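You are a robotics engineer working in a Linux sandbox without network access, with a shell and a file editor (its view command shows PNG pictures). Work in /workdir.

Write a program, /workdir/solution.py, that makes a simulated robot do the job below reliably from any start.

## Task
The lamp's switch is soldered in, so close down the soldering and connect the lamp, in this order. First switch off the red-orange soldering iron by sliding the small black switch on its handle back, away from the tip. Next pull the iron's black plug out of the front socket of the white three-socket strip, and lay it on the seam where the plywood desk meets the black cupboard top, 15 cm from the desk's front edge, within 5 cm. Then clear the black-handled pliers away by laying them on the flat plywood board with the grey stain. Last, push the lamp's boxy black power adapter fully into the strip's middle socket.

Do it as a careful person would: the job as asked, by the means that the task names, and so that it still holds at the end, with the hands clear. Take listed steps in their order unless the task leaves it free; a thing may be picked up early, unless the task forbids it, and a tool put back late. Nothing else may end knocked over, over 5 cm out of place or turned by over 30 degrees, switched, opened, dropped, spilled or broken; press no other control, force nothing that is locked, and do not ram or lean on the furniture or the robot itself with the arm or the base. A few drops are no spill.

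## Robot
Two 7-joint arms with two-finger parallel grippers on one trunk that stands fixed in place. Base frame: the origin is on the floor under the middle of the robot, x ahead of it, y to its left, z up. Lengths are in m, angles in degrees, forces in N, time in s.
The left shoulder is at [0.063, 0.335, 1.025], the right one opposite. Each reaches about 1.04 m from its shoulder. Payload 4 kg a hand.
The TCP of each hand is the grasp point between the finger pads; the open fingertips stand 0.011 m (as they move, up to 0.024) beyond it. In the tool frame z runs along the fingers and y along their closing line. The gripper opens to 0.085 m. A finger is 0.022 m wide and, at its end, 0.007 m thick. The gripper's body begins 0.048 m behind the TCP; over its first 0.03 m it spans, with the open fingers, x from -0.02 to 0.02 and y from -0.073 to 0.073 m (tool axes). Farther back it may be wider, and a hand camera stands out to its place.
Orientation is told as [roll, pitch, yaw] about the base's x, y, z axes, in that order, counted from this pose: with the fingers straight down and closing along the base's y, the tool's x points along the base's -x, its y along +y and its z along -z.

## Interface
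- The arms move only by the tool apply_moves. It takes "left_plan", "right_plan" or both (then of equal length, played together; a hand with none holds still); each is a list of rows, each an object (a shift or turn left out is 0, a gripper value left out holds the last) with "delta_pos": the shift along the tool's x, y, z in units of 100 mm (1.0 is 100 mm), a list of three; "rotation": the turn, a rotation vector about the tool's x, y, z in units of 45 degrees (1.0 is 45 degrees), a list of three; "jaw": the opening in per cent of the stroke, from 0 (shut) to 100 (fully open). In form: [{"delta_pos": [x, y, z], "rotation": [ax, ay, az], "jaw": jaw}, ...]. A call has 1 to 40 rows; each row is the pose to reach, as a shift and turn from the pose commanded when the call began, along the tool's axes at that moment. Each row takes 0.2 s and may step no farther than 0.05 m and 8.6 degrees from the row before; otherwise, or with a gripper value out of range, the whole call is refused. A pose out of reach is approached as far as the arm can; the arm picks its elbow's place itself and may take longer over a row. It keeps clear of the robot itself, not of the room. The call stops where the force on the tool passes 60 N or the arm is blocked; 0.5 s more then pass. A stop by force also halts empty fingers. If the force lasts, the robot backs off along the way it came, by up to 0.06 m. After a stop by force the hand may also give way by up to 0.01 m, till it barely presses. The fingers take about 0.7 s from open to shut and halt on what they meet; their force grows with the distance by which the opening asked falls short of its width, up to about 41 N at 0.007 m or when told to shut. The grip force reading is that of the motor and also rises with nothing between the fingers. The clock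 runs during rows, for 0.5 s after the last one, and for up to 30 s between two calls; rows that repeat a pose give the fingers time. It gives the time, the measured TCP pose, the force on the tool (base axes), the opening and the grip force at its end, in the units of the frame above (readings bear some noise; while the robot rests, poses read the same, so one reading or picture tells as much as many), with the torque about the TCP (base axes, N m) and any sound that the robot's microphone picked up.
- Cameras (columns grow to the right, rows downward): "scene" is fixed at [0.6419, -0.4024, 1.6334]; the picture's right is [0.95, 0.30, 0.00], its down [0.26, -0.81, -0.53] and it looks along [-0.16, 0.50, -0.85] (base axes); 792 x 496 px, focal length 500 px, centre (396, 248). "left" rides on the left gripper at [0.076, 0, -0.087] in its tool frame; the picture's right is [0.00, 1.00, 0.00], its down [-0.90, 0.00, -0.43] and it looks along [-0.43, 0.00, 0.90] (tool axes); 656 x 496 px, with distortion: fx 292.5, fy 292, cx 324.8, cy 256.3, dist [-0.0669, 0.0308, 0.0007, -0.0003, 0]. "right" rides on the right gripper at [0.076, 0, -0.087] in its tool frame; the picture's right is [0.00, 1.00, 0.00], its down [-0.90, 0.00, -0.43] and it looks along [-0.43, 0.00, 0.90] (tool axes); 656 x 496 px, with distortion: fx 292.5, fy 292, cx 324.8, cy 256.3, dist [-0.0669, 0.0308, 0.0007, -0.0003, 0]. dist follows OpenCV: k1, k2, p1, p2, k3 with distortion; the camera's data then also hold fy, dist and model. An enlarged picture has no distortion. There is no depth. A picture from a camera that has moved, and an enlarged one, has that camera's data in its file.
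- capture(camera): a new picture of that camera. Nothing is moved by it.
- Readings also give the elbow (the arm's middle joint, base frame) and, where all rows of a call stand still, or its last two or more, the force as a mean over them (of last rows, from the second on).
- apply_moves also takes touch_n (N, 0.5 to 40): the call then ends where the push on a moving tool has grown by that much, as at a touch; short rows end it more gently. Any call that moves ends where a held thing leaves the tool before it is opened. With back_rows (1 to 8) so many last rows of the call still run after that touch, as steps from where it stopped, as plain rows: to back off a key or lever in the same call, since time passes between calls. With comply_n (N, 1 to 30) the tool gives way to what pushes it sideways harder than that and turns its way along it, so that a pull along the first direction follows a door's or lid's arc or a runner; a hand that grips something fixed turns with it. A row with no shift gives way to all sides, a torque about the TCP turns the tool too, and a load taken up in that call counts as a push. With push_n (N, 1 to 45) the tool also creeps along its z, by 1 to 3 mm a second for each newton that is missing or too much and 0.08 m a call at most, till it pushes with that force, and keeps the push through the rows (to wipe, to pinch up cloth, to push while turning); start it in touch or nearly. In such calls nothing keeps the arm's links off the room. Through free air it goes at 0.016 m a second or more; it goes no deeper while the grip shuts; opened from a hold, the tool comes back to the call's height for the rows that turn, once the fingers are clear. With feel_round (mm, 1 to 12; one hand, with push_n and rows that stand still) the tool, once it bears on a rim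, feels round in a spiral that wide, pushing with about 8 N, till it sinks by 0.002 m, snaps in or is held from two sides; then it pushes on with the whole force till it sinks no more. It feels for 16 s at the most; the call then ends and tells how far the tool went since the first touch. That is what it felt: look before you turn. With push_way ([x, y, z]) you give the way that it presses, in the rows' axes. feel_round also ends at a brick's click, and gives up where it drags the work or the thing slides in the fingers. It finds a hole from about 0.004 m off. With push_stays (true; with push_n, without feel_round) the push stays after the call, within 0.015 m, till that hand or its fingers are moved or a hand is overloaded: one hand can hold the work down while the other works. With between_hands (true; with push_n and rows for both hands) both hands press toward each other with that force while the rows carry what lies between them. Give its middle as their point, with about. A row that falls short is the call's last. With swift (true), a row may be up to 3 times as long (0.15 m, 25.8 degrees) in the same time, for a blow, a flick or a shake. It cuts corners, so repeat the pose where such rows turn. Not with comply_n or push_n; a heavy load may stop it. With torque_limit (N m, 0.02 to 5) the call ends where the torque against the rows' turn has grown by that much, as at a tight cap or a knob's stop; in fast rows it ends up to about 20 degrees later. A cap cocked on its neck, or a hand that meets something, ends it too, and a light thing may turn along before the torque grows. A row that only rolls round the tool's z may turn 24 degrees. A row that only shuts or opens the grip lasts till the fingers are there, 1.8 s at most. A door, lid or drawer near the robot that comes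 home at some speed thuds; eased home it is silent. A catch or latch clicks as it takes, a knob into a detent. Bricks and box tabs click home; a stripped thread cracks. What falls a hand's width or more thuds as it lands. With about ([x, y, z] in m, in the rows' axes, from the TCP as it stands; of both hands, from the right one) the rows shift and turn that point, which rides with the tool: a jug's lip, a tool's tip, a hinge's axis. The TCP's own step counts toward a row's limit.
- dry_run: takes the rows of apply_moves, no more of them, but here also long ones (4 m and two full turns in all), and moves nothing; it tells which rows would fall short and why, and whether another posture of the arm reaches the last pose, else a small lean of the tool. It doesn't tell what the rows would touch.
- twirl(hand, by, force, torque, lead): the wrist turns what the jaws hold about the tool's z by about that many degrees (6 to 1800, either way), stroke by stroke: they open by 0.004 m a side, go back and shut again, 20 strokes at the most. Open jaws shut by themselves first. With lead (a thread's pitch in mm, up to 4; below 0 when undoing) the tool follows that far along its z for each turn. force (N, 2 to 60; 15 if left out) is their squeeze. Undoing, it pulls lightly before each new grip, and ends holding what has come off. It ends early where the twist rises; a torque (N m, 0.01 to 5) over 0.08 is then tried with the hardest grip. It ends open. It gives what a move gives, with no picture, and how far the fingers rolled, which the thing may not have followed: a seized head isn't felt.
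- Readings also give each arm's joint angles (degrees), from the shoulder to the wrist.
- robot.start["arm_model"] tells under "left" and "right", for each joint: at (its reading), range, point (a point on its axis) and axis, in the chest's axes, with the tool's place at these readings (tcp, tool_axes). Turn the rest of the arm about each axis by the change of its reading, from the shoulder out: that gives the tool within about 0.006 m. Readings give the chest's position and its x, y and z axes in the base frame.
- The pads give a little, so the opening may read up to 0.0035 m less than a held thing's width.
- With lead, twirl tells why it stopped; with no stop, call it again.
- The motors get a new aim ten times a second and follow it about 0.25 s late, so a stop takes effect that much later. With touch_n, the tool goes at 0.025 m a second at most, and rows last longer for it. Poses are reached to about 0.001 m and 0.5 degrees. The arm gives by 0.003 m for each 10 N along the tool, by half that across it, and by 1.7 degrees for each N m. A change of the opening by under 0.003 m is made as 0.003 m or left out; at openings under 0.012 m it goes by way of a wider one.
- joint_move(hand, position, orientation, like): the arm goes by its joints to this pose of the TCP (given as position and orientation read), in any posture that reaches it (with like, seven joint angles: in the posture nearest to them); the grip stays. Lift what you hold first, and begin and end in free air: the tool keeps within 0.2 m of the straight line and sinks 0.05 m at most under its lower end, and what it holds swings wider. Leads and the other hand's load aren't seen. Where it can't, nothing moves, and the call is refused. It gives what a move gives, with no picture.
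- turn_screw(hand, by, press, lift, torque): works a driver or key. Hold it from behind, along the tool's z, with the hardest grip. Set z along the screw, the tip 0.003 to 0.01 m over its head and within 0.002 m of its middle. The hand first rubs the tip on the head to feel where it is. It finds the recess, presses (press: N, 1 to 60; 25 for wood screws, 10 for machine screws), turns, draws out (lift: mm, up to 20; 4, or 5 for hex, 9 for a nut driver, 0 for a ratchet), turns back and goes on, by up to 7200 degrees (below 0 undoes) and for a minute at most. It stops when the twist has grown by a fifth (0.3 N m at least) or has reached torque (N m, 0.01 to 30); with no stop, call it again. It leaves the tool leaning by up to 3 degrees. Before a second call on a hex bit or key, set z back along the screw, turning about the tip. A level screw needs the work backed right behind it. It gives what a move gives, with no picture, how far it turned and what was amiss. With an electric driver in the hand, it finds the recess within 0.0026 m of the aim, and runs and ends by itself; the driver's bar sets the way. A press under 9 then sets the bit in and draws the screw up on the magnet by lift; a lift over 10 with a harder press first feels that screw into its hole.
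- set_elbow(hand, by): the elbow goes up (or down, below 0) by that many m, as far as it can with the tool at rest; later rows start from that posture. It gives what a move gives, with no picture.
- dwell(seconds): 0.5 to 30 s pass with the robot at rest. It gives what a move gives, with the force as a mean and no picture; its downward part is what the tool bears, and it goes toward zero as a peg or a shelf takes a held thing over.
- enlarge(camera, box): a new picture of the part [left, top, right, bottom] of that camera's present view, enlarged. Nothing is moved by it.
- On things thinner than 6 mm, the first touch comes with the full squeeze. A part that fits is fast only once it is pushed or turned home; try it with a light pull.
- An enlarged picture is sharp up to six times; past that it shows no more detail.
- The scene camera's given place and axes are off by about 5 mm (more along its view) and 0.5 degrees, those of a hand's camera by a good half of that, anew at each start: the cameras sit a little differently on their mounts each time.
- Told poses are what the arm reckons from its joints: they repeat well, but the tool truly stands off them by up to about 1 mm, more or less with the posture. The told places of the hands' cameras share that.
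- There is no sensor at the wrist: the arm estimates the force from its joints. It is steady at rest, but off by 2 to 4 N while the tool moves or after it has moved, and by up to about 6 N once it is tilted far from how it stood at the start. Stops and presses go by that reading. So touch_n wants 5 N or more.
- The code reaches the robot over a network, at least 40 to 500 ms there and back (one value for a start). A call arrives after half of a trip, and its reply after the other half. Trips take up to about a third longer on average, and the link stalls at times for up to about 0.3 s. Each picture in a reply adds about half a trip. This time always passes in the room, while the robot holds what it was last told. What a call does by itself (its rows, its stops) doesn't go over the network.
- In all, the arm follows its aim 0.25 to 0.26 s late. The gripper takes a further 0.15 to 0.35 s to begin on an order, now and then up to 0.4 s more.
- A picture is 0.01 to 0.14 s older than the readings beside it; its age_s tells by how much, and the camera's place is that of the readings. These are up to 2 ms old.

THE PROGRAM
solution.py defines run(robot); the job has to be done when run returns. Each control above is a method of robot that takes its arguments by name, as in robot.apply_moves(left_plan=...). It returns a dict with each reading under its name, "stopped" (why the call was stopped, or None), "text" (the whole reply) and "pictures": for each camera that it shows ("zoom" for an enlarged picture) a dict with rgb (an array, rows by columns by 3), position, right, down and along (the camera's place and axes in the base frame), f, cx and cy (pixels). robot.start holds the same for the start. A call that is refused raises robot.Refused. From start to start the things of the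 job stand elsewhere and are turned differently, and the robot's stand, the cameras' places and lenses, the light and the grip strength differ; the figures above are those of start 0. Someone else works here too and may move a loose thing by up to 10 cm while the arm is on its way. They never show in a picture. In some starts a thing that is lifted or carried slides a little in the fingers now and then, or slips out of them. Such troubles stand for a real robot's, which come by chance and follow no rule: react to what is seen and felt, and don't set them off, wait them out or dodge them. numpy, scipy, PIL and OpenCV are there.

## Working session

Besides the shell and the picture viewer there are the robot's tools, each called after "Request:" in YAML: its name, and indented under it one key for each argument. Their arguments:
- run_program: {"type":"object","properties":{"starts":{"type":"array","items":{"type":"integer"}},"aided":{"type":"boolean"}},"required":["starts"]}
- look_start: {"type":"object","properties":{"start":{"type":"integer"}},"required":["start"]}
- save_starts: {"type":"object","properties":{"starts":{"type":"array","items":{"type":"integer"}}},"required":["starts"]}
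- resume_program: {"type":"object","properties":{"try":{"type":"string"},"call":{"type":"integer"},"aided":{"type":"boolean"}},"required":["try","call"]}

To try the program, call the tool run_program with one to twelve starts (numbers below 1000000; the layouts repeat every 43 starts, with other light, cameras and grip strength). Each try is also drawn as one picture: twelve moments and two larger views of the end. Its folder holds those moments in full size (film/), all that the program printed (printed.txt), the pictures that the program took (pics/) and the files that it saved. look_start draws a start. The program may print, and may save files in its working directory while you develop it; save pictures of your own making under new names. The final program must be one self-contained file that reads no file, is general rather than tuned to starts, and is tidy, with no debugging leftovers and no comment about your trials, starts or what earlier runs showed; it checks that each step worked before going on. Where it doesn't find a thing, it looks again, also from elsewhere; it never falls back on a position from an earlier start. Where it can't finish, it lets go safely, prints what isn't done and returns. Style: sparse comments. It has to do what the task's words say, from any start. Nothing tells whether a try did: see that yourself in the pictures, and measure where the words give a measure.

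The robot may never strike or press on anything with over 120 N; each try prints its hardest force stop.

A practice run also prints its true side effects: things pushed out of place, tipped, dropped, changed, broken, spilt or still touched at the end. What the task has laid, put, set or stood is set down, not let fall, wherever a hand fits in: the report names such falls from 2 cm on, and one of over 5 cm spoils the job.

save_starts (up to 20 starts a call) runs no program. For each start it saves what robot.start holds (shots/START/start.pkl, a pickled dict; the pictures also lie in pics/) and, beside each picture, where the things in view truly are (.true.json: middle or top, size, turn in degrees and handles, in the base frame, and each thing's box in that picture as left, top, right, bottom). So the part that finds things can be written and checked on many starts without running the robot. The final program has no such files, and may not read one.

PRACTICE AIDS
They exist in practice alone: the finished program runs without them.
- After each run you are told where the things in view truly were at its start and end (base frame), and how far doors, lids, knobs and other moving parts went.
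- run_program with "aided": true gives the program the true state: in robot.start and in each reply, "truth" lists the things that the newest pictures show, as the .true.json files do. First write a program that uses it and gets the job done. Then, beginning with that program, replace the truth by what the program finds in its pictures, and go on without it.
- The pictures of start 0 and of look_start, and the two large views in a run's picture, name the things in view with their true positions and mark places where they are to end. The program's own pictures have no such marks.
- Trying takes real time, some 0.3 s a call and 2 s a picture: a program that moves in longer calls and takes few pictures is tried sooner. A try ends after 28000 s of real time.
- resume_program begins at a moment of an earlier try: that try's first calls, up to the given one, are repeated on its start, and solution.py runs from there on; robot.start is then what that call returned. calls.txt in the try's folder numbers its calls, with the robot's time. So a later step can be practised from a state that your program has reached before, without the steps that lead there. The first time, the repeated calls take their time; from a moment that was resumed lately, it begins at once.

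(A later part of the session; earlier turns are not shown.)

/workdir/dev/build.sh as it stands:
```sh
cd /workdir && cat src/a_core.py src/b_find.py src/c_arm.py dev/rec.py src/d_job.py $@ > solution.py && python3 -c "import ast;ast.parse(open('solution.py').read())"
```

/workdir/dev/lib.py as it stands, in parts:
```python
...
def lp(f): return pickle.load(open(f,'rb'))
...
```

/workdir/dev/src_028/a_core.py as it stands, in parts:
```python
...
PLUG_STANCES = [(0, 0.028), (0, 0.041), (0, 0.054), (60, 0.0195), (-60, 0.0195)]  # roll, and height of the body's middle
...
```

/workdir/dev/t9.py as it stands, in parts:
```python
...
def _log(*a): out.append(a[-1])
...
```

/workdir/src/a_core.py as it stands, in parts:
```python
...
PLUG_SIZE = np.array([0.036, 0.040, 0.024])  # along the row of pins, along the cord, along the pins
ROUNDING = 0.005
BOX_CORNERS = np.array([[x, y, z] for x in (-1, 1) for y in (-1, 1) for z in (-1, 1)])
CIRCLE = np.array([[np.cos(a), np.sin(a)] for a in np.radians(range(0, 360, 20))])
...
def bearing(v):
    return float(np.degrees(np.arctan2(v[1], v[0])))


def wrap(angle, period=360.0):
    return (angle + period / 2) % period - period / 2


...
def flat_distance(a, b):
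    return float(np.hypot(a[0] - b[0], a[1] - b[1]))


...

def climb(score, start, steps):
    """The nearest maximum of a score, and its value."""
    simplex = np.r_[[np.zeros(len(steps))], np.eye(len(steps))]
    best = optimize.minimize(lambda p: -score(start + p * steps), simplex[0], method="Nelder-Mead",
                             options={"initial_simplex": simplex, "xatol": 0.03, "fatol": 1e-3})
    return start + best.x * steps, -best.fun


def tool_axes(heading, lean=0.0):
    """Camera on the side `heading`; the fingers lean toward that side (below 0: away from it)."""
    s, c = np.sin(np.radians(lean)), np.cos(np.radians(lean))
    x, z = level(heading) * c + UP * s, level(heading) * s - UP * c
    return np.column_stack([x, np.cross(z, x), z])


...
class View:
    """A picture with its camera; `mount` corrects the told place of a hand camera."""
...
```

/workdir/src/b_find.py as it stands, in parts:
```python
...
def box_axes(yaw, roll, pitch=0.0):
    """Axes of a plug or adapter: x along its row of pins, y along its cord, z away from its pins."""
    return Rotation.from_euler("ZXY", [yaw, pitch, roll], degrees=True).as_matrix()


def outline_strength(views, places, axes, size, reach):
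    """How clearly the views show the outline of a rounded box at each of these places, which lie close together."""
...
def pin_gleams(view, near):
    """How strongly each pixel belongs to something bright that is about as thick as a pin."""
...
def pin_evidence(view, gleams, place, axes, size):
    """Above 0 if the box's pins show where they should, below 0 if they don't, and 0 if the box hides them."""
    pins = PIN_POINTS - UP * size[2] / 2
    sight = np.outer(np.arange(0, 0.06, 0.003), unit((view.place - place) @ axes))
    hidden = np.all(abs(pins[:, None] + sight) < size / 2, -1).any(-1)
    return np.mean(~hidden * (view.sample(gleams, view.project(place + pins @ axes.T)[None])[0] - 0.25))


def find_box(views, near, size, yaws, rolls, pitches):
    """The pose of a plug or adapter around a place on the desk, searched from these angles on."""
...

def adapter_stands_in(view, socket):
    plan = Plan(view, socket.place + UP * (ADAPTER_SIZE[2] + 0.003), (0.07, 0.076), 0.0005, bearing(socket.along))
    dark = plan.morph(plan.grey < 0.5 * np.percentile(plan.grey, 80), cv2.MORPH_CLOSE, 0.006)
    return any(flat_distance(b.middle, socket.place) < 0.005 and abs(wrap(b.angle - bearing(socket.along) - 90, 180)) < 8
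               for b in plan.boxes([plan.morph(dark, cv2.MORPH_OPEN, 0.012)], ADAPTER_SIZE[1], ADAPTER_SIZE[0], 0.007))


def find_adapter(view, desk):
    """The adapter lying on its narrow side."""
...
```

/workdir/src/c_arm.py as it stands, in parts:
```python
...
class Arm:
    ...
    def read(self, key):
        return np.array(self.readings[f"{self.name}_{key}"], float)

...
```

```bash
cd /workdir && cat dev/t8.py dev/t9.py dev/lib.py dev/resume.py dev/sm2.py; diff dev/src_028/b_find.py src/b_find.py | head -150; nproc; ls runs | tail -8
```

```text
exec(open('/workdir/dev/lib.py').read())
import time,re,ast
from multiprocessing import Pool
def V(f):
    D=lp(f); return View(D['pic'],D['mount'])
def groups(run,key,n,what):
    L=open(run+'/log.txt').read().split('\n'); G=[]; cur=[]
    for l in L:
        m=re.match(r'\s+PIC (\S+) (.*)',l)
        if m: cur.append((run+'/'+m[1]+'.pkl',[t for t in ast.literal_eval(m[2]) if t[0]==what]))
        if l.startswith(key) and len(cur)>=n:
            tr=[c[1][0] for c in cur[-n:] if c[1]]
            G.append(([c[0] for c in cur[-n:]],tr[0] if tr else ('',[float(x) for x in re.findall(r'[\d.]+',l[l.index('['):])[:3]],'?','?'))); cur=[]
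    return G
def job(g):
    files,tr=g; views=[V(f) for f in files]; near=np.array([tr[1][0]+0.01,tr[1][1]-0.01,0.75]); t0=time.time()
    out=[]; globals()['_log']=lambda *a: out.append(' '.join(map(str,a)))
    if sys.argv[1]=='adapter': find_box(views,near,ADAPTER_SIZE,range(0, 180, 15), (0, 45, 90, 135), (-28, 0, 28))
    else: find_box(views,near,PLUG_SIZE,np.arange(-32,33,16),(0,60,-60),[0])
    return (f'{files[0][5:8]} {os.path.basename(files[0])[:4]} {tr[1:]} '+' '.join(out).replace('NOTE box','|')+f' {time.time()-t0:.0f}s').replace('.0,',',').replace('.0]',']')
if __name__=='__main__':
    G=[g for r in sys.argv[2:] for g in (groups(r,'NOTE plug',3,'on plug') if sys.argv[1]=='plug3' else groups(r,'NOTE box',4,{'plug':'on plug'}.get(sys.argv[1],'adapter')))]
    if os.environ.get('ONLY'): G=[G[int(i)] for i in os.environ['ONLY'].split(',')]
    with Pool(2) as p:
        for o in p.map(job,G): print(o)
exec(open('/workdir/dev/lib.py').read())
out=[]
def _log(*a): out.append(a[-1])
import collections
for f in sorted(glob.glob('runs/025_*/v*_left*.pkl')):
    D=lp(f); tag=f.split('_',2)[-1]
    if not ('survey' in f or 'plug_in' in f): continue
    out.clear(); a=find_adapter(View(D['pic'],D['mount']),0.75)
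    if out: print(f[10:-4].replace('/',' '),[float(o) for o in out],None if a is None else (a.place.round(3).tolist(),round(bearing(a.axes[:,2]))))
import sys,pickle,glob,json,os
src=''.join(open(f).read() for f in sorted(glob.glob('/workdir/src/[ab]_*.py')))
exec(compile(src,'src','exec'),globals())
def _log(*a): pass
def lp(f): return pickle.load(open(f,'rb'))
def show(ims,n=2,out='/workdir/dev/m1.png',size=None):
    t=[]
    for im in ims:
        im=np.asarray(im)
        if im.dtype==bool: im=im*255
        im=np.clip(im,0,255).astype(np.uint8)
        if im.ndim==2: im=np.dstack([im]*3)
        if size: 
            sc=min(size[0]/im.shape[1],size[1]/im.shape[0]); im=cv2.resize(im,None,fx=sc,fy=sc,interpolation=cv2.INTER_AREA if sc<1 else cv2.INTER_LINEAR)
        t.append(im)
    H=max(i.shape[0] for i in t)+3; W=max(i.shape[1] for i in t)+3
    c=np.zeros((H*((len(t)+n-1)//n),W*n,3),np.uint8)
    for k,im in enumerate(t): c[k//n*H:k//n*H+im.shape[0],k%n*W:k%n*W+im.shape[1]]=im
    cv2.imwrite(out,c[:,:,::-1])
def label(im,s):
    im=np.ascontiguousarray(np.clip(im,0,255).astype(np.uint8))
    if im.ndim==2: im=np.dstack([im]*3).copy()
    cv2.putText(im,str(s),(4,18),0,0.6,(255,0,255),2); return im

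def resumed(robot, start, socket):
    S = pickle.load(open(f'/workdir/shots/{start}/start.pkl', 'rb'))
    robot.start.setdefault('arm_model', S['arm_model'])
    robot.start['pictures'] = S['pictures']
    job = Job(robot)
    job.desk = 0.75
    job.socket = SimpleNamespace(place=np.array(socket), along=level(0))
    job.plug_place = job.front = job.socket.place - [0.09, 0, 0]
    job.seam = SimpleNamespace(place=job.socket.place + [-0.146, -0.072, -0.03], across=level(90))
    return job
import sys,re
for d in sys.argv[1:]:
    L=open(d+'/log.txt').read().split('\n'); out=[]; step=''
    for i,l in enumerate(L):
        if l.startswith('=='): step=l[3:]
        elif l.startswith('MISSED'): out.append(f'{l[:50]}@{i}')
        elif l.startswith('NOTE plug'):
            m=re.match(r'NOTE plug (\S+) .*\[\S+, (\S+), \S+\]\) rank (\d+) (?:\[\((\S+),)?',l); out.append(f'P{float(m[1]):.2f}/{m[4]}'+('' if float(m[2])==0 else ' ROLL')+('' if int(m[3])<5 else f' r{m[3]}'))
        elif l.startswith('NOTE pliers') and 'None' not in l: out.append(re.sub(r'np.float64|array|NOTE |\s+','',l))
        elif l.startswith(('gap','NOTE held')): out.append(re.sub(r'(\d\.\d{4})\d+',r'\1',l).replace('NOTE ',''))
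        elif l.startswith('NOTE') and 'pliers' not in l: out.append(l[5:])
        elif 'limit' in l or 'blocked' in l or 'left the tool' in l or 'short' in l or 'thud' in l: out.append(f'STOP@{i}({step}): '+l.split('] ')[-1][:70])
    print(d[5:].replace('start',''),' | '.join(out))
180,181c180,186
< def outline_strength(views, places, axes, reach):
<     """How clearly the views show the outline of a plug at each of these places, which lie close together."""
---
> def box_axes(yaw, roll, pitch=0.0):
>     """Axes of a plug or adapter: x along its row of pins, y along its cord, z away from its pins."""
>     return Rotation.from_euler("ZXY", [yaw, pitch, roll], degrees=True).as_matrix()
> 
> 
> def outline_strength(views, places, axes, size, reach):
>     """How clearly the views show the outline of a rounded box at each of these places, which lie close together."""
184,185c189,190
<         scale = view.focal[0] / np.linalg.norm(middle - view.place)
<         corners = view.project(middle + (BOX_CORNERS * (PLUG_SIZE / 2 - ROUNDING)) @ axes.T) - view.project(middle)
---
>         scale = view.scale(middle)
>         corners = view.project(middle + (BOX_CORNERS * (size / 2 - ROUNDING)) @ axes.T) - view.project(middle)
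197,199c202,228
< def plug_axes(yaw, roll, pitch=0.0):
<     return Rotation.from_euler("ZXY", [yaw, pitch, roll], degrees=True).as_matrix()
< 
---
> def pin_gleams(view, near):
>     """How strongly each pixel belongs to something bright that is about as thick as a pin."""
>     def disc(width):
>         return cv2.getStructuringElement(cv2.MORPH_ELLIPSE, (int(width * view.scale(near)) // 2 * 2 + 1,) * 2)
> 
>     blue = cv2.morphologyEx(np.log(view.rgb[..., 2] + np.float32(20)), cv2.MORPH_OPEN, disc(0.0018))
>     gleams = cv2.dilate(np.minimum(cv2.morphologyEx(blue, cv2.MORPH_TOPHAT, disc(0.009)), 0.8), disc(0.003))
>     return cv2.GaussianBlur(gleams, (0, 0), 0.001 * view.scale(near))
> 
> 
> def pin_evidence(view, gleams, place, axes, size):
>     """Above 0 if the box's pins show where they should, below 0 if they don't, and 0 if the box hides them."""
>     pins = PIN_POINTS - UP * size[2] / 2
>     sight = np.outer(np.arange(0, 0.06, 0.003), unit((view.place - place) @ axes))
>     hidden = np.all(abs(pins[:, None] + sight) < size / 2, -1).any(-1)
>     return np.mean(~hidden * (view.sample(gleams, view.project(place + pins @ axes.T)[None])[0] - 0.25))
> 
> 
> def find_box(views, near, size, yaws, rolls, pitches):
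>     """The pose of a plug or adapter around a place on the desk, searched from these angles on."""
>     gleams = [pin_gleams(view, near) for view in views]
> 
>     def refine(pose, reach, pin_weight):
>         def score(p):
>             axes = box_axes(*p[3:])
>             pins = [pin_evidence(*sight, p[:3], axes, size) for sight in zip(views, gleams) if pin_weight]
>             return outline_strength(views, [p[:3]], axes, size, reach)[0] + pin_weight * np.sum(pins) / len(views)
201,226c230
< def pin_gleam(view, face, axes):
<     """How much brighter than both its sides the upper pin is that stands out of this face along z."""
<     across, along = np.meshgrid(np.arange(-10, 10.5, 0.5) / 1000, np.linspace(0.007, 0.015, 6))
<     local = np.stack([np.full_like(across, PIN_SPACING / 2), across, along], -1)
<     blue = view.sample(view.rgb, view.project(face + local @ axes.T))[..., 2]
<     profile = ndimage.uniform_filter1d(np.log(blue.mean(0) + 20), 3)
<     return np.max(profile[9:-9] - np.maximum(profile[:-18], profile[18:]))
< 
< 
< def find_plug(views, near, cord):
<     """The plug around a place on the desk, standing on its pins or rolled over; `cord` is about its cord's bearing."""
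<     def pins(pose):
<         axes = plug_axes(*pose[3:]) * [-np.sign(pose[4]), np.sign(pose[4]), -1]
<         gleams = [pin_gleam(view, pose[:3] + PLUG_SIZE[2] / 2 * axes[:, 2], axes) for view in views if pose[4]]
<         return 0.1 * np.minimum(gleams, 0.6).sum()
< 
<     def refine(pose):
<         free, steps = [0, 1, 3] if pose[4] else [0, 1, 2, 3, 5], np.array([0.6, 0.6, 1, 2000, 0, 2000])
< 
<         def strength(values):
<             pose[free] = values
<             return outline_strength(views, [pose[:3]], plug_axes(*pose[3:]), reach)[0]
< 
<         for reach in (0.004, 0.0013):
<             pose[free], value = climb(strength, pose[free], steps[free] * reach)
<         return value + pins(pose), pose
---
>         return climb(score, pose, np.array([0.6, 0.6, 1, 2000, 2500, 2000]) * reach)
229,230c233
<         yaws = cord - 90 + np.array([-32, -16, 0, 16, 32])
<         values = np.array([outline_strength(views, places, plug_axes(yaw, roll), 0.004) for yaw in yaws])
---
>         values = np.array([outline_strength(views, places, box_axes(yaw, roll), size, 0.004) for yaw in yaws])
232,233c235,238
<         pose = np.r_[places[placed], yaws[turned], roll, 0]
<         return values.max() + pins(pose), pose
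---
>         return np.r_[places[placed], yaws[turned], roll, 0], values.max()
> 
>     def best(fits, count):
>         return [pose for pose, _ in sorted(fits, key=lambda fit: -fit[1])[:count]]
235,242c240,247
<     tile = np.array([[x, y, 0] for x in range(-4, 5) for y in range(-4, 5)]) * 0.003
<     guesses = [best_in(near + tile + [0.027 * x, 0.027 * y, height], roll)
<                for x in range(-3, 4) for y in range(-3, 4) for roll, height in PLUG_STANCES]
<     guesses.sort(key=lambda guess: -guess[0])
<     fits = [refine(pose) for _, pose in guesses[:12]]
<     value, pose = max(fits, key=lambda fit: fit[0])
<     _log('NOTE plug', round(value, 3), (pose[:3].round(4).tolist(), pose[3:].round().tolist()), 'rank', int(np.argmax([f[0] > value - 0.02 for f in fits])), [(float(round(v, 2)), p[:3].round(3).tolist(), round(p[4])) for v, p in sorted(fits, key=lambda f: -f[0]) if p[4] != pose[4] or flat_distance(p, pose) > 0.012][:1])
<     return SimpleNamespace(place=pose[:3], yaw=pose[3], roll=pose[4]) if value > 0.56 else None
---
>     tile = np.array([[x, y, 0] for x in range(-4, 5) for y in range(-4, 5)]) * 0.004
>     guesses = [best_in(near + tile + [0.036 * x, 0.036 * y, z], roll)
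>                for x in range(-2, 3) for y in range(-2, 3) for z in (0.02, 0.031, 0.043, 0.055) for roll in rolls]
>     rough = [refine(pose + [0, 0, 0, 0, 0, pitch], 0.004, 0) for pose in best(guesses, 12) for pitch in pitches]
>     fits = [refine(pose + [0, 0, 0, 0, flip, 0], 0.0015, 0.4) for pose in best(rough, 8) for flip in (0, 180)]
>     pose, value = max(fits, key=lambda fit: fit[1])
>     _log('NOTE box', round(value, 3), pose[:3].round(4).tolist(), wrap(pose[3:]).round().tolist(), 'rank', int(np.argmax([f[1] > value - 0.02 for f in fits])), [(float(round(v, 2)), p[:3].round(3).tolist(), wrap(p[3:]).round().tolist()) for p, v in sorted(fits, key=lambda f: -f[1]) if box_axes(*p[3:])[:, 2] @ box_axes(*pose[3:])[:, 2] < 0.9 or flat_distance(p, pose) > 0.012][:1])
>     return SimpleNamespace(place=pose[:3], yaw=pose[3], roll=wrap(pose[4]), axes=box_axes(*pose[3:])) if value > 0.56 else None
252a258
>     """The adapter lying on its narrow side."""
255,259c261,266
<         centre = at_height(b.middle, desk + ADAPTER_SIZE[0] / 2)
<         gleam, axes = max(((pin_gleam(view, centre + ADAPTER_SIZE[2] / 2 * axes[:, 2], axes), axes)
<                            for axes in (tool_axes(b.angle + side, 90) for side in (90, -90))), key=lambda fit: fit[0])
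<         if gleam > 0.45:
<             return SimpleNamespace(place=centre, axes=axes)
---
>         place = at_height(b.middle, desk + ADAPTER_SIZE[0] / 2)
>         gleams, sides = pin_gleams(view, place), [box_axes(b.angle + side, 90) for side in (90, -90)]
>         evidence = [pin_evidence(view, gleams, place, axes, ADAPTER_SIZE) for axes in sides]
>         _log('NOTE pins', np.round(evidence, 2).tolist())
>         if max(evidence) > 0.15:
>             return SimpleNamespace(place=place, axes=sides[np.argmax(evidence)])
2
028_start116
028_start117
028_start118
028_start119
028_start120
028_start121
028_start122
028_start123
```

```bash
cd /workdir && python3 - <<'E'
import re
a=open('src/a_core.py').read()
old=a[a.index('def climb('):a.index('def tool_axes(')]
new='''def climb(score, start, steps):
    """The nearest maximum of a score, and its value; a step of 0 keeps that parameter as it is."""
    basis = np.diag(steps)[np.flatnonzero(steps)]
    simplex = np.r_[[np.zeros(len(basis))], np.eye(len(basis))]
    best = optimize.minimize(lambda p: -score(start + p @ basis), simplex[0], method="Nelder-Mead",
                             options={"initial_simplex": simplex, "xatol": 0.03, "fatol": 1e-3})
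    return start + best.x @ basis, -best.fun


'''
a=a.replace(old,new)
open('src/a_core.py','w').write(a)
b=open('src/b_find.py').read()
old=b[b.index('def find_box('):b.index('def adapter_stands_in(')]
new='''def box_guesses(views, near, size, stances, yaws):
    """The likeliest poses (x, y, z, yaw, roll, pitch) of a box around a place; stances are heights with rolls."""
    def best_in(places, roll):
        values = np.array([outline_strength(views, places, box_axes(yaw, roll), size, 0.004) for yaw in yaws])
        turned, placed = np.unravel_index(values.argmax(), values.shape)
        return np.r_[places[placed], yaws[turned], roll, 0], values.max()

    tile = np.array([[x, y, 0] for x in range(-4, 5) for y in range(-4, 5)]) * TILE
    return best_poses([best_in(near + tile + [9 * TILE * x, 9 * TILE * y, height], roll)
                       for x in range(-NT, NT + 1) for y in range(-NT, NT + 1) for height, roll in stances], 14)


TILE, NT = 0.003, 3


def best_poses(fits, count):
    return [pose for pose, _ in sorted(fits, key=lambda fit: -fit[1])[:count]]


def fit_box(views, pose, size, free, reach, gleams=()):
    def score(p):
        axes = box_axes(*p[3:])
        pins = sum(pin_evidence(*sight, p[:3], axes, size) for sight in zip(views, gleams))
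        return outline_strength(views, [p[:3]], axes, size, reach)[0] + PINW * pins / len(views)

    return climb(score, pose, np.array([0.6, 0.6, 1, 2000, 2500, 2000]) * reach * free)


PINW = 0.4


def best_box(fits):
    pose, value = max(fits, key=lambda fit: fit[1])
    _log('NOTE box', round(value, 3), pose[:3].round(4).tolist(), wrap(pose[3:]).round().tolist(), 'rank', int(np.argmax([f[1] > value - 0.02 for f in fits])), [(float(round(v, 2)), p[:3].round(3).tolist(), wrap(p[3:]).round().tolist()) for p, v in sorted(fits, key=lambda f: -f[1]) if box_axes(*p[3:])[:, 2] @ box_axes(*pose[3:])[:, 2] < 0.9 or flat_distance(p, pose) > 0.012][:1])
    return SimpleNamespace(place=pose[:3], yaw=pose[3], roll=wrap(pose[4]), axes=box_axes(*pose[3:])) if value > 0.56 else None


def find_plug(views, near, cord):
    """The plug around a place on the desk, upright or rolled over; `cord` is about its cord's bearing."""
    gleams, fits = [pin_gleams(view, near) for view in views], []
    for pose in box_guesses(views, near, PLUG_SIZE, PLUG_STANCES, cord - 90 + np.arange(-32, 33, 16)):
        free = [1, 1, 0, 1, 0, 0] if pose[4] else [1, 1, 1, 1, 0, 1]
        pose, _ = fit_box(views, pose, PLUG_SIZE, free, 0.004)
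        fits.append(fit_box(views, pose, PLUG_SIZE, free, 0.0013, gleams))
    return best_box(fits)


def find_tumbled_adapter(views, near):
    """The adapter around a place on the desk, in whatever pose."""
    gleams = [pin_gleams(view, near) for view in views]
    stances = [(height, roll) for height in (0.02, 0.031, 0.043, 0.055) for roll in (0, 45, 90, 135)]
    rough = [fit_box(views, pose + [0, 0, 0, 0, 0, pitch], ADAPTER_SIZE, 1, 0.004)
             for pose in box_guesses(views, near, ADAPTER_SIZE, stances, range(0, 180, 15)) for pitch in (-28, 0, 28)]
    return best_box([fit_box(views, pose + [0, 0, 0, 0, flip, 0], ADAPTER_SIZE, 1, 0.0015, gleams)
                     for pose in best_poses(rough, 8) for flip in (0, 180)])


'''
b=b.replace(old,new)
open('src/b_find.py','w').write(b)
a=open('src/a_core.py').read()
a=a.replace('ROUNDING = 0.005\n','PLUG_STANCES = ((0.028, 0), (0.037, 0), (0.045, 0), (0.055, 0), (0.0195, 60), (0.0195, -60))  # height, roll\nROUNDING = 0.005\n')
open('src/a_core.py','w').write(a)
t=open('dev/t8.py').read()
t=t.replace("find_box(views,near,ADAPTER_SIZE,range(0, 180, 15), (0, 45, 90, 135), (-28, 0, 28))","find_tumbled_adapter(views,near)").replace("find_box(views,near,PLUG_SIZE,np.arange(-32,33,16),(0,60,-60),[0])","find_plug(views,near,90)")
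open('dev/t8.py','w').write(t)
E
grep -c 'NOTE plug' runs/02[678]_*/log.txt; time python3 dev/t8.py plug3 runs/027_* runs/028_start112 runs/028_start120 runs/028_start117
```

```text
runs/026_start102/log.txt:0
runs/027_start102/log.txt:23
runs/028_start112/log.txt:4
runs/028_start113/log.txt:4
runs/028_start114/log.txt:4
runs/028_start115/log.txt:4
runs/028_start116/log.txt:3
runs/028_start117/log.txt:4
runs/028_start118/log.txt:4
runs/028_start119/log.txt:4
runs/028_start120/log.txt:4
runs/028_start121/log.txt:5
runs/028_start122/log.txt:4
runs/028_start123/log.txt:4
027 v000 ([0.655, 0.36, 0.783], 180, 0) | 0.696 [0.6546, 0.3612, 0.7883] [-0, 0, 0] rank 0 [(0.53, [0.722, 0.339, 0.778], [2, 0, 6])] 5s
027 v003 ([0.655, 0.36, 0.795], 180, 1) | 0.778 [0.6554, 0.3618, 0.8016] [-0, 0, -0] rank 0 [(0.55, [0.678, 0.384, 0.781], [0, 0, 4])] 5s
027 v006 ([0.581, 0.361, 0.771], 162, 54) | 0.632 [0.5754, 0.3641, 0.7695] [-15, -60, 0] rank 1 [(0.52, [0.591, 0.322, 0.775], [0, 0, 1])] 5s
027 v009 ([0.583, 0.344, 0.768], 172, 65) | 0.675 [0.5751, 0.3464, 0.7695] [-7, -60, 0] rank 7 [(0.55, [0.591, 0.327, 0.777], [-0, 0, -9])] 5s
027 v012 ([0.577, 0.339, 0.77], 171, 58) | 0.69 [0.5702, 0.3399, 0.7695] [-9, -60, 0] rank 2 [(0.5, [0.594, 0.321, 0.77], [1, -60, 0])] 5s
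027 v015 ([0.599, 0.29, 0.771], 179, 3) | 0.681 [0.5986, 0.2914, 0.7762] [-2, 0, 11] rank 0 [(0.49, [0.601, 0.289, 0.77], [-2, 60, 0])] 5s
027 v018 ([0.599, 0.29, 0.771], 179, 3) | 0.694 [0.5984, 0.2915, 0.7762] [-2, 0, 10] rank 0 [(0.49, [0.601, 0.289, 0.77], [-1, 60, 0])] 5s
027 v021 ([0.655, 0.367, 0.801], 179, 8) | 0.782 [0.6547, 0.3695, 0.806] [-0, 0, -8] rank 0 [(0.53, [0.722, 0.339, 0.778], [2, 0, 1])] 5s
027 v024 ([0.577, 0.343, 0.771], 167, 5) | 0.64 [0.5773, 0.3446, 0.7771] [-11, 0, 1] rank 0 [(0.52, [0.575, 0.343, 0.77], [-12, 60, 0])] 5s
027 v027 ([0.597, 0.289, 0.771], 180, 5) | 0.687 [0.5963, 0.29, 0.7758] [-0, 0, 9] rank 1 [(0.48, [0.599, 0.289, 0.77], [2, -60, 0])] 5s
027 v030 ([0.597, 0.289, 0.771], 180, 5) | 0.69 [0.5963, 0.2899, 0.7753] [-0, 0, 9] rank 0 [(0.51, [0.597, 0.288, 0.77], [4, -60, 0])] 5s
027 v033 ([0.656, 0.368, 0.801], 180, 9) | 0.791 [0.6557, 0.3717, 0.8062] [-0, 0, -5] rank 0 [(0.52, [0.722, 0.339, 0.778], [2, 0, 2])] 5s
027 v036 ([0.573, 0.347, 0.771], 166, 5) | 0.654 [0.5727, 0.3478, 0.7783] [-13, 0, 2] rank 0 [(0.53, [0.571, 0.346, 0.77], [-13, 60, 0])] 5s
027 v039 ([0.594, 0.289, 0.768], -179, 68) | 0.696 [0.5849, 0.291, 0.7695] [-2, -60, 0] rank 0 [(0.54, [0.583, 0.291, 0.775], [-1, 0, 12])] 5s
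027 v042 ([0.614, 0.29, 0.771], -174, 4) | 0.646 [0.6135, 0.2903, 0.7772] [5, 0, -4] rank 0 [(0.5, [0.616, 0.29, 0.77], [8, -60, 0])] 5s
027 v045 ([0.614, 0.29, 0.771], -174, 4) | 0.655 [0.6134, 0.2911, 0.7771] [5, 0, 9] rank 0 [(0.5, [0.616, 0.29, 0.77], [7, -60, 0])] 5s
027 v048 ([0.655, 0.368, 0.801], 180, 9) | 0.781 [0.6549, 0.371, 0.8062] [0, 0, -7] rank 1 [(0.72, [0.655, 0.372, 0.809], [-1, 0, -42])] 5s
027 v051 ([0.587, 0.32, 0.771], 176, 4) | 0.663 [0.5868, 0.3207, 0.7741] [-4, 0, 6] rank 0 [(0.49, [0.677, 0.382, 0.779], [1, 0, -3])] 5s
027 v054 ([0.588, 0.289, 0.768], 179, 68) | 0.698 [0.5791, 0.2909, 0.7695] [-4, -60, 0] rank 0 [(0.47, [0.579, 0.29, 0.764], [5, 0, 11])] 4s
027 v057 ([0.598, 0.287, 0.771], 179, 3) | 0.679 [0.597, 0.2883, 0.7751] [-1, 0, 9] rank 4 [(0.49, [0.599, 0.287, 0.77], [-0, -60, 0])] 5s
027 v060 ([0.598, 0.287, 0.771], 179, 3) | 0.689 [0.5972, 0.2884, 0.7761] [-1, 0, 8] rank 0 [(0.49, [0.6, 0.287, 0.77], [-1, -60, 0])] 5s
027 v063 ([0.656, 0.367, 0.801], -180, 9) | 0.791 [0.6556, 0.3697, 0.8057] [0, 0, -6] rank 0 [(0.53, [0.722, 0.339, 0.777], [2, 0, -1])] 5s
027 v066 ([0.594, 0.283, 0.771], 178, 2) | 0.669 [0.5939, 0.2847, 0.7759] [-1, 0, 11] rank 0 [(0.51, [0.596, 0.283, 0.77], [-2, -60, 0])] 5s
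028 v013 ([0.654, 0.2593, 0.7947], '?', '?') | 0.694 [0.6541, 0.2591, 0.7947] [-0, 0, -1] rank 0 [(0.52, [0.721, 0.237, 0.785], [1, 0, 6])] 6s
028 v016 ([0.6545, 0.2627, 0.8073], '?', '?') | 0.776 [0.6545, 0.2627, 0.8073] [-0, 0, -7] rank 1 [(0.7, [0.654, 0.263, 0.806], [-0, 0, 39])] 6s
028 v019 ([0.5952, 0.1816, 0.7818], '?', '?') | 0.662 [0.5953, 0.1816, 0.7818] [-2, 0, 12] rank 0 [(0.48, [0.597, 0.18, 0.77], [-1, -60, 0])] 5s
028 v030 ([0.5953, 0.1816, 0.782], '?', '?') | 0.658 [0.5953, 0.1816, 0.7821] [-2, 0, 12] rank 0 [(0.47, [0.597, 0.18, 0.77], [-1, -60, 0])] 5s
028 v013 ([0.6063, 0.3091, 0.7898], '?', '?') | 0.642 [0.6048, 0.3097, 0.7929] [-1, 0, 8] rank 7 [(0.52, [0.628, 0.334, 0.776], [1, 0, 6])] 6s
028 v016 ([0.6049, 0.3129, 0.8065], '?', '?') | 0.753 [0.6049, 0.3129, 0.8065] [-1, 0, -7] rank 0 [(0.53, [0.629, 0.333, 0.778], [1, 0, 16])] 5s
028 v019 ([0.55, 0.2396, 0.7806], '?', '?') | 0.654 [0.55, 0.2396, 0.7806] [-3, 0, 10] rank 0 [(0.47, [0.548, 0.238, 0.77], [-3, 60, 0])] 5s
028 v030 ([0.5501, 0.2394, 0.7814], '?', '?') | 0.641 [0.5501, 0.2394, 0.7813] [-2, 0, 10] rank 0 [(0.46, [0.548, 0.238, 0.77], [-2, 60, 0])] 5s
028 v013 ([0.6043, 0.309, 0.7948], '?', '?') | 0.675 [0.6043, 0.3088, 0.7948] [1, 0, -0] rank 0 [(0.53, [0.627, 0.334, 0.777], [2, 0, 6])] 5s
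028 v016 ([0.6085, 0.3113, 0.8108], '?', '?') | 0.792 [0.6084, 0.3104, 0.8114] [1, 0, -8] rank 0 [(0.53, [0.633, 0.333, 0.777], [2, 0, 3])] 5s
028 v019 ([0.5444, 0.2349, 0.7817], '?', '?') | 0.664 [0.5444, 0.2348, 0.7816] [-2, 0, 9] rank 0 [(0.49, [0.546, 0.233, 0.77], [-3, -60, 0])] 5s
028 v030 ([0.5443, 0.2348, 0.7821], '?', '?') | 0.656 [0.5443, 0.2348, 0.782] [-2, 0, 7] rank 0 [(0.48, [0.546, 0.233, 0.77], [-3, -60, 0])] 5s
real	1m42.067s
user	2m54.711s
sys	0m0.326s
```

```bash
cd /workdir && sed -i 's/if value > 0.56 else None/if value > 0.585 else None/' src/b_find.py && cat > dev/t9.py <<'E'
exec(open('/workdir/dev/lib.py').read())
out=[]
def _log(*a): out.append(a[-1])
for r in sorted(glob.glob('runs/025_*')+glob.glob('runs/028_*')):
  s=[]
  for f in sorted(glob.glob(r+'/v*_left*.pkl')):
    if not ('survey' in f or 'plug_in' in f): continue
    D=lp(f)
    out.clear(); a=find_adapter(View(D['pic'],D['mount']),0.75)
    if out: s.append(os.path.basename(f)[1:4]+('z' if 'z.pkl' in f else '')+str(out).replace(' ','').replace('0.','.')+('X' if a is None else str(round(bearing(a.axes[:,2])))))
  print(r[-3:],' '.join(s))
E
python3 dev/t9.py
```

```text
100 002[[-.1899999976158142,.0],[-.1899999976158142,.009999999776482582],[-.20999999344348907,-.09000000357627869],[-.20999999344348907,.49000000953674316]]-53 003[[-.20000000298023224,-.18000000715255737],[-.18000000715255737,-.20999999344348907],[-.1899999976158142,-.05000000074505806]]X 024z[[-.11999999731779099,-.1599999964237213]]X 025z[[-.11999999731779099,.49000000953674316]]-51 026[[-.019999999552965164,.05999999865889549],[-.18000000715255737,-.2199999988079071],[-.25,-.029999999329447746]]X 027z[[.019999999552965164,-.10999999940395355]]X 028z[[-.2199999988079071,-.17000000178813934]]X 029z[[-.10999999940395355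,-.1599999964237213],[-.12999999523162842,-.17000000178813934],[-.1599999964237213,-.17000000178813934]]X 030z[[-.12999999523162842,-.1599999964237213],[-.14000000059604645,-.1599999964237213]]X
101 002[[-.2199999988079071,-.09000000357627869],[-.2199999988079071,.3199999928474426]]-52 003[[-.17000000178813934,-.17000000178813934],[-.20999999344348907,-.11999999731779099],[-.18000000715255737,-.12999999523162842],[-.20999999344348907,-.23999999463558197],[-.20000000298023224,-.23000000417232513]]X 024z[[-.11999999731779099,-.1599999964237213]]X 025z[[-.10999999940395355,.49000000953674316]]-51 026[[.03999999910593033,.0],[-.20999999344348907,-.23999999463558197]]X 028z[[-.07000000029802322,-.05000000074505806]]X 029z[[-.09000000357627869,-.14000000059604645]]X 030z[[-.10999999940395355,-.15000000596046448]]X
102 002[[-.2199999988079071,-.019999999552965164],[-.2199999988079071,.07999999821186066],[-.20999999344348907,.10000000149011612],[-.20999999344348907,.09000000357627869],[-.09000000357627869,-.23999999463558197],[-.09000000357627869,-.23999999463558197],[-.12999999523162842,-.23000000417232513],[-.25,-.23999999463558197],[-.07999999821186066,-.23999999463558197],[-.2199999988079071,-.10999999940395355]]X 003[[-.1899999976158142,-.2199999988079071],[-.18000000715255737,-.23000000417232513]]X 024z[[-.10999999940395355,-.17000000178813934]]X 025z[[-.11999999731779099,.49000000953674316]]-50 026[[-.12999999523162842,-.0],[.019999999552965164,-.05000000074505806]]X 028z[[-.07000000029802322,.03999999910593033]]X 029z[[-.09000000357627869,-.15000000596046448],[-.10000000149011612,-.15000000596046448]]X 030z[[-.10999999940395355,-.15000000596046448],[-.09000000357627869,-.15000000596046448]]X
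103 002[[-.18000000715255737,.11999999731779099],[-.18000000715255737,.3499999940395355]]-52 003[[-.20999999344348907,-.20000000298023224],[-.23000000417232513,-.20999999344348907],[-.23000000417232513,-.07999999821186066],[-.18000000715255737,-.2199999988079071],[-.1899999976158142,-.07000000029802322]]X 025z[[-.10999999940395355,-.18000000715255737],[-.23000000417232513,-.1599999964237213]]X 026z[[.019999999552965164,.3499999940395355]]-50 027[[-.15000000596046448,.009999999776482582],[.019999999552965164,.009999999776482582],[-.12999999523162842,.0]]X 029z[[-.07999999821186066,-.009999999776482582]]X 030z[[-.07999999821186066,-.17000000178813934],[-.11999999731779099,-.18000000715255737]]X 031z[[-.10000000149011612,-.17000000178813934],[-.09000000357627869,-.17000000178813934]]X
104 002[[-.20999999344348907,.07999999821186066],[-.20000000298023224,.25]]-51 003[[-.20000000298023224,-.20999999344348907],[-.12999999523162842,-.17000000178813934],[-.1899999976158142,-.23999999463558197],[-.20000000298023224,-.2199999988079071]]X 025z[[-.15000000596046448,-.10999999940395355],[-.17000000178813934,-.10999999940395355]]X 026z[[-.12999999523162842,.5]]-51 027[[-.07999999821186066,.0],[.07000000029802322,.009999999776482582],[.07999999821186066,.019999999552965164],[-.07999999821186066,.0],[-.029999999329447746,-.15000000596046448]]X 028z[[.1899999976158142,.14000000059604645]]180 030z[[-.07000000029802322,-.07999999821186066],[-.15000000596046448,-.09000000357627869],[-.12999999523162842,-.09000000357627869]]X 031z[[-.05000000074505806,-.11999999731779099],[-.10999999940395355,-.10000000149011612],[-.11999999731779099,-.09000000357627869]]X
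105 002[[-.20000000298023224,-.05999999865889549],[-.20999999344348907,-.1599999964237213],[-.20999999344348907,-.029999999329447746],[-.20999999344348907,-.05000000074505806],[-.23999999463558197,-.23999999463558197],[-.23000000417232513,-.15000000596046448],[-.20999999344348907,-.23000000417232513],[-.25,-.23999999463558197],[-.10999999940395355,-.18000000715255737],[-.25,-.23999999463558197]]X 003[[-.20999999344348907,-.05999999865889549],[-.20000000298023224,-.10999999940395355],[-.14000000059604645,-.23000000417232513],[-.07999999821186066,-.20999999344348907],[-.20000000298023224,-.20999999344348907],[-.20000000298023224,-.20000000298023224],[-.07999999821186066,-.09000000357627869]]X 024z[[-.09000000357627869,-.15000000596046448]]X 025z[[-.07000000029802322,.41999998688697815]]-50 026[[-.03999999910593033,.029999999329447746],[.0,.029999999329447746]]X 029z[[-.12999999523162842,-.14000000059604645],[-.10999999940395355,-.14000000059604645]]X 030z[[-.12999999523162842,-.12999999523162842]]X
106 002[[-.2199999988079071,.4099999964237213]]-51 003[[-.1899999976158142,-.18000000715255737],[-.15000000596046448,-.23000000417232513]]X 024z[[-.10999999940395355,-.15000000596046448],[-.20000000298023224,-.18000000715255737],[-.23999999463558197,-.17000000178813934]]X 025z[[-.10999999940395355,.41999998688697815]]-49 026[[.009999999776482582,-.019999999552965164],[-.1599999964237213,.019999999552965164],[-.12999999523162842,-.23000000417232513]]X 028z[[-.10999999940395355,-.10000000149011612]]X 029z[[-.10999999940395355,-.1599999964237213],[-.15000000596046448,-.17000000178813934]]X 030z[[-.11999999731779099,-.15000000596046448],[-.17000000178813934,-.15000000596046448]]X
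107 002[[-.20000000298023224,.3499999940395355]]-50 003[[-.20000000298023224,-.1899999976158142],[-.23000000417232513,-.23999999463558197],[-.20000000298023224,-.17000000178813934],[-.18000000715255737,-.12999999523162842],[-.15000000596046448,-.1899999976158142],[-.1899999976158142,-.07000000029802322]]X 024z[[-.11999999731779099,-.1599999964237213]]X 025z[[-.11999999731779099,.49000000953674316]]-50 026[[.05999999865889549,.029999999329447746]]X 027z[[.1899999976158142,.20000000298023224]]0 029z[[-.10000000149011612,-.17000000178813934],[-.11999999731779099,-.1599999964237213]]X 030z[[-.09000000357627869,-.15000000596046448],[-.15000000596046448,-.1599999964237213]]X
108 002[[-.2199999988079071,-.23000000417232513],[-.2199999988079071,-.11999999731779099],[-.20999999344348907,-.05000000074505806],[-.09000000357627869,-.23000000417232513],[-.20999999344348907,-.15000000596046448],[-.09000000357627869,-.23000000417232513],[-.09000000357627869,-.23000000417232513],[-.12999999523162842,-.20999999344348907],[-.25,-.23000000417232513],[-.20999999344348907,-.20999999344348907]]X 003[[-.20000000298023224,-.18000000715255737],[-.17000000178813934,-.23000000417232513],[-.20000000298023224,-.1899999976158142],[-.18000000715255737,-.07999999821186066]]X 025z[[-.05999999865889549,-.11999999731779099]]X 026z[[-.1599999964237213,.4399999976158142]]-50 027[[.029999999329447746,.019999999552965164]]X 029z[[-.09000000357627869,-.05999999865889549]]X 030z[[-.11999999731779099,-.1599999964237213],[-.07000000029802322,-.15000000596046448]]X 031z[[-.05999999865889549,-.15000000596046448],[-.07000000029802322,-.14000000059604645]]X
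109 002[[-.2199999988079071,.17000000178813934]]-52 003[[-.20000000298023224,-.20000000298023224],[-.18000000715255737,-.23000000417232513],[-.20000000298023224,-.05000000074505806]]X 024z[[-.1899999976158142,-.17000000178813934],[-.23999999463558197,-.1899999976158142],[-.11999999731779099,-.18000000715255737]]X 025z[[-.05000000074505806,.44999998807907104]]-50 026[[-.03999999910593033,.029999999329447746],[-.1599999964237213,.019999999552965164]]X 027z[[.09000000357627869,.2199999988079071]]0 028z[[-.10000000149011612,-.03999999910593033],[-.10000000149011612,-.05000000074505806]]X 029z[[-.18000000715255737,-.17000000178813934]]X 030z[[-.1899999976158142,-.1599999964237213],[-.15000000596046448,-.1899999976158142]]X
110 002[[-.25,.019999999552965164],[-.23999999463558197,.009999999776482582],[-.23999999463558197,-.07999999821186066],[-.23000000417232513,-.1899999976158142],[-.2199999988079071,-.25],[-.14000000059604645,-.2199999988079071],[-.23999999463558197,-.2199999988079071]]X 003[[-.20999999344348907,-.20999999344348907],[-.20999999344348907,-.25]]X 027z[[-.12999999523162842,-.20000000298023224],[-.23999999463558197,-.1899999976158142]]X 028z[[-.1599999964237213,.30000001192092896]]-45 029[[.009999999776482582,-.0],[.029999999329447746,-.029999999329447746],[-.09000000357627869,-.20999999344348907],[-.11999999731779099,-.05999999865889549],[-.23000000417232513,-.23000000417232513]]X 032z[[-.15000000596046448,-.20000000298023224],[-.11999999731779099,-.1899999976158142]]X 033z[[-.15000000596046448,-.1899999976158142],[-.12999999523162842,-.1899999976158142]]X
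111 002[[-.2199999988079071,-.11999999731779099],[-.2199999988079071,-.10999999940395355],[-.20999999344348907,-.09000000357627869],[-.20999999344348907,-.05999999865889549],[-.23000000417232513,-.07000000029802322],[-.2199999988079071,-.10000000149011612],[-.25,-.23999999463558197]]X 003[[-.20000000298023224,.05999999865889549],[-.20999999344348907,-.14000000059604645],[-.23999999463558197,-.1599999964237213],[-.05999999865889549,-.20999999344348907],[-.05999999865889549,-.05999999865889549],[-.05999999865889549,-.20999999344348907],[-.1599999964237213,-.1899999976158142],[-.2199999988079071,-.2199999988079071]]X 024z[[-.14000000059604645,-.15000000596046448]]X 025z[[-.10999999940395355,.4399999976158142]]-50 026[[.019999999552965164,-.029999999329447746]]X 029z[[-.11999999731779099,-.14000000059604645]]X 030z[[-.15000000596046448,-.1599999964237213]]X
112 002[[-.23000000417232513,-.23000000417232513],[-.23000000417232513,.30000001192092896]]-49 003[[-.20999999344348907,-.23999999463558197],[-.2199999988079071,-.10999999940395355]]X 026z[[-.15000000596046448,-.14000000059604645],[-.23999999463558197,-.20999999344348907]]X 027z[[-.17000000178813934,.550000011920929]]-51 029z[[-.14000000059604645,-.1899999976158142],[-.15000000596046448,-.1899999976158142],[-.1599999964237213,-.20000000298023224]]X 032z[[.009999999776482582,-.07999999821186066],[.019999999552965164,-.07999999821186066],[.009999999776482582,-.07999999821186066],[-.20999999344348907,-.07999999821186066],[-.03999999910593033,-.07999999821186066]]X 033z[[-.15000000596046448,-.1899999976158142],[-.15000000596046448,-.20000000298023224],[-.1599999964237213,-.1899999976158142]]X
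113 002[[-.20000000298023224,.2800000011920929]]-50 003[[-.12999999523162842,-.14000000059604645],[-.23000000417232513,-.20000000298023224],[-.14000000059604645,-.10000000149011612]]X 026z[[-.05999999865889549,-.09000000357627869],[-.07999999821186066,-.09000000357627869]]X 027z[[-.019999999552965164,.38999998569488525]]-49 029z[[-.07000000029802322,-.15000000596046448],[-.05999999865889549,-.11999999731779099]]X 032z[[-.15000000596046448,-.009999999776482582],[-.07999999821186066,-.1599999964237213]]X 033z[[-.05999999865889549,-.10000000149011612],[-.05999999865889549,-.05999999865889549]]X
114 002[[-.20999999344348907,.11999999731779099],[-.20000000298023224,.14000000059604645],[-.20999999344348907,.07000000029802322],[-.20000000298023224,.009999999776482582],[-.15000000596046448,-.23000000417232513],[-.15000000596046448,-.20000000298023224],[-.14000000059604645,-.2199999988079071],[-.23999999463558197,-.23000000417232513],[-.20000000298023224,-.11999999731779099],[-.23000000417232513,-.07999999821186066],[-.17000000178813934,-.17000000178813934],[-.2199999988079071,-.20000000298023224]]X 003[[-.1899999976158142,-.20000000298023224],[-.17000000178813934,-.23000000417232513]]X 026z[[-.12999999523162842,-.17000000178813934]]X 027z[[-.05999999865889549,.46000000834465027]]-50 029z[[-.12999999523162842,-.1599999964237213],[-.07999999821186066,-.1599999964237213]]X 032z[[-.07999999821186066,-.1599999964237213]]X 033z[[-.10999999940395355,-.17000000178813934],[-.09000000357627869,-.17000000178813934]]X
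115 002[[-.23999999463558197,-.11999999731779099],[-.23000000417232513,.10999999940395355],[-.23000000417232513,.019999999552965164],[-.15000000596046448,-.23000000417232513],[-.23000000417232513,-.10999999940395355],[-.20000000298023224,-.20000000298023224]]X 003[[-.20000000298023224,-.20999999344348907],[-.20000000298023224,-.07999999821186066],[-.05999999865889549,-.15000000596046448],[-.20000000298023224,-.2199999988079071],[-.05999999865889549,-.10999999940395355]]X 026z[[-.10999999940395355,-.14000000059604645]]X 027z[[-.15000000596046448,.47999998927116394]]-50 029z[[-.09000000357627869,-.15000000596046448]]X 033z[[-.07999999821186066,-.12999999523162842],[-.15000000596046448,-.17000000178813934]]X
116 002[[-.23000000417232513,-.019999999552965164],[-.23000000417232513,-.23000000417232513],[-.23000000417232513,.36000001430511475]]-52 003[[-.20999999344348907,-.20999999344348907],[-.2199999988079071,-.18000000715255737],[-.25,-.20999999344348907]]X 026z[[-.20000000298023224,-.1899999976158142]]X 027z[[-.15000000596046448,.550000011920929]]-50 028z[[-.23999999463558197,-.1899999976158142]]X 030[[-.20000000298023224,.27000001072883606]]-56 031[[-.23000000417232513,-.15000000596046448],[-.1899999976158142,-.05999999865889549]]X 032z[[-.029999999329447746,.5199999809265137]]-60 034z[[-.18000000715255737,-.1899999976158142]]X 035z[[.30000001192092896,-.1899999976158142]]79 036[[-.17000000178813934,-.1599999964237213],[-.15000000596046448,-.1899999976158142],[-.09000000357627869,-.23999999463558197],[-.14000000059604645,-.12999999523162842],[-.23999999463558197,.019999999552965164]]X 037[[-.1899999976158142,-.14000000059604645],[-.20999999344348907,-.11999999731779099]]X 038[[-.20000000298023224,-.2199999988079071]]X 039[[-.18000000715255737,-.25],[-.18000000715255737,-.25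],[-.10999999940395355,-.1599999964237213],[-.18000000715255737,-.25],[-.1599999964237213,-.2199999988079071]]X 040z[[-.20000000298023224,-.019999999552965164]]X 042z[[-.20000000298023224,.11999999731779099],[-.1899999976158142,.09000000357627869],[.05000000074505806,.05000000074505806],[.029999999329447746,.029999999329447746],[-.20000000298023224,-.20000000298023224]]X 044[[-.17000000178813934,-.10000000149011612],[-.1599999964237213,-.07000000029802322]]X 045[[-.23000000417232513,-.09000000357627869],[-.23000000417232513,-.09000000357627869],[-.23000000417232513,-.09000000357627869],[-.23000000417232513,-.09000000357627869],[-.23000000417232513,-.09000000357627869],[-.23000000417232513,-.10999999940395355],[-.23000000417232513,-.15000000596046448],[-.10000000149011612,-.23999999463558197],[-.2199999988079071,-.10000000149011612]]X 046[[-.25,-.20999999344348907],[-.23999999463558197,-.17000000178813934],[-.23999999463558197,-.20000000298023224],[-.25,-.1599999964237213],[-.23999999463558197,-.17000000178813934],[-.23999999463558197,-.17000000178813934],[-.15000000596046448,-.20000000298023224],[-.25,-.18000000715255737],[-.23000000417232513,-.15000000596046448],[-.1899999976158142,-.20999999344348907]]X 047[[-.18000000715255737,-.25],[-.25,-.20999999344348907],[-.1899999976158142,-.25],[-.23000000417232513,-.20999999344348907],[-.25,-.2199999988079071]]X
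117 002[[-.23999999463558197,.03999999910593033],[-.23000000417232513,.27000001072883606]]-51 003[[-.23999999463558197,-.23000000417232513],[-.20999999344348907,-.12999999523162842],[-.20999999344348907,-.20000000298023224],[-.20999999344348907,-.09000000357627869],[-.20999999344348907,-.25]]X 026z[[-.17000000178813934,-.18000000715255737]]X 027z[[-.1599999964237213,.47999998927116394]]-50 029z[[-.11999999731779099,-.17000000178813934]]X 031z[[-.029999999329447746,-.11999999731779099]]X 033z[[-.1599999964237213,-.18000000715255737],[-.10999999940395355,-.17000000178813934]]X
118 002[[-.23000000417232513,-.05999999865889549],[-.15000000596046448,-.2199999988079071],[-.23999999463558197,-.07000000029802322],[-.23000000417232513,-.23000000417232513],[-.23000000417232513,-.17000000178813934],[-.09000000357627869,-.23999999463558197],[-.09000000357627869,-.23999999463558197],[-.23999999463558197,-.23000000417232513],[-.09000000357627869,-.23999999463558197]]X 003[[-.23000000417232513,-.20999999344348907],[-.18000000715255737,-.23999999463558197],[-.23000000417232513,-.09000000357627869],[-.15000000596046448,-.23000000417232513]]X 026z[[-.18000000715255737,-.1599999964237213],[-.23000000417232513,-.17000000178813934]]X 027z[[-.17000000178813934,.47999998927116394]]-51 029z[[-.12999999523162842,-.17000000178813934],[-.10999999940395355,-.18000000715255737]]X 032z[[-.18000000715255737,-.10000000149011612]]X 033z[[-.1599999964237213,-.18000000715255737]]X
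119 002[[-.18000000715255737,.1899999976158142]]-52 003[[-.17000000178813934,-.18000000715255737],[-.1599999964237213,-.2199999988079071],[-.11999999731779099,-.1599999964237213],[-.1599999964237213,-.23999999463558197]]X 026z[[-.07999999821186066,-.10999999940395355]]X 027z[[-.03999999910593033,.4399999976158142]]-50 028z[[-.09000000357627869,-.14000000059604645]]X 029z[[-.14000000059604645,.33000001311302185]]-50 030z[[.25,.1899999976158142]]0 031z[[-.03999999910593033,-.14000000059604645],[-.07000000029802322,-.11999999731779099]]X 033z[[-.05999999865889549,-.09000000357627869]]X 034z[[-.17000000178813934,-.019999999552965164],[-.1599999964237213,-.03999999910593033]]X 035z[[-.029999999329447746,-.14000000059604645],[-.12999999523162842,-.10999999940395355]]X
120 002[[-.2199999988079071,.2800000011920929]]-51 003[[-.23999999463558197,-.23000000417232513],[-.2199999988079071,-.1599999964237213],[-.20000000298023224,-.20000000298023224],[-.2199999988079071,-.05999999865889549]]X 026z[[-.15000000596046448,-.1599999964237213],[-.23000000417232513,-.18000000715255737]]X 027z[[-.15000000596046448,.44999998807907104]]-50 029z[[-.14000000059604645,-.1599999964237213]]X 033z[[-.14000000059604645,-.15000000596046448]]X
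121 002[[-.23000000417232513,-.1899999976158142],[-.2199999988079071,-.05999999865889549],[-.2199999988079071,.05000000074505806],[-.05999999865889549,-.2199999988079071],[-.05999999865889549,-.2199999988079071],[-.12999999523162842,-.2199999988079071],[-.1899999976158142,-.10999999940395355]]X 003[[-.20000000298023224,-.20000000298023224],[-.17000000178813934,-.23000000417232513],[-.18000000715255737,-.20999999344348907]]X 034z[[-.07999999821186066,-.10999999940395355]]X 035z[[-.15000000596046448,.41999998688697815]]-50 036z[[-.11999999731779099,-.05000000074505806]]X 037z[[-.07999999821186066,-.07999999821186066]]X 041z[[-.10000000149011612,-.10999999940395355],[-.05000000074505806,-.09000000357627869]]X
122 002[[-.20000000298023224,.20999999344348907]]-51 003[[-.17000000178813934,-.18000000715255737],[-.05000000074505806,-.15000000596046448],[-.05000000074505806,-.12999999523162842],[-.17000000178813934,-.15000000596046448],[-.17000000178813934,-.23000000417232513],[-.17000000178813934,-.2199999988079071],[-.05999999865889549,-.07999999821186066],[-.17000000178813934,-.10000000149011612]]X 026z[[-.05000000074505806,-.10000000149011612],[-.1599999964237213,-.10000000149011612],[-.15000000596046448,-.10000000149011612]]X 027z[[-.07000000029802322,.550000011920929]]-50 028z[[-.009999999776482582,.07000000029802322],[-.03999999910593033,.05999999865889549],[.05999999865889549,-.05000000074505806],[.07000000029802322,.09000000357627869]]X 029z[[-.05000000074505806,-.10999999940395355],[-.05000000074505806,-.11999999731779099],[-.05999999865889549,-.10999999940395355]]X 033z[[-.07000000029802322,-.10000000149011612],[-.09000000357627869,-.10000000149011612]]X
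123 002[[-.23000000417232513,.3400000035762787]]-51 003[[-.23000000417232513,-.20000000298023224],[-.15000000596046448,-.17000000178813934]]X 026z[[-.09000000357627869,-.14000000059604645]]X 027z[[-.11999999731779099,.550000011920929]]-50 029z[[-.05000000074505806,-.15000000596046448],[-.12999999523162842,-.14000000059604645]]X 030z[[-.23000000417232513,.03999999910593033]]X 033z[[-.07999999821186066,-.15000000596046448]]X
```

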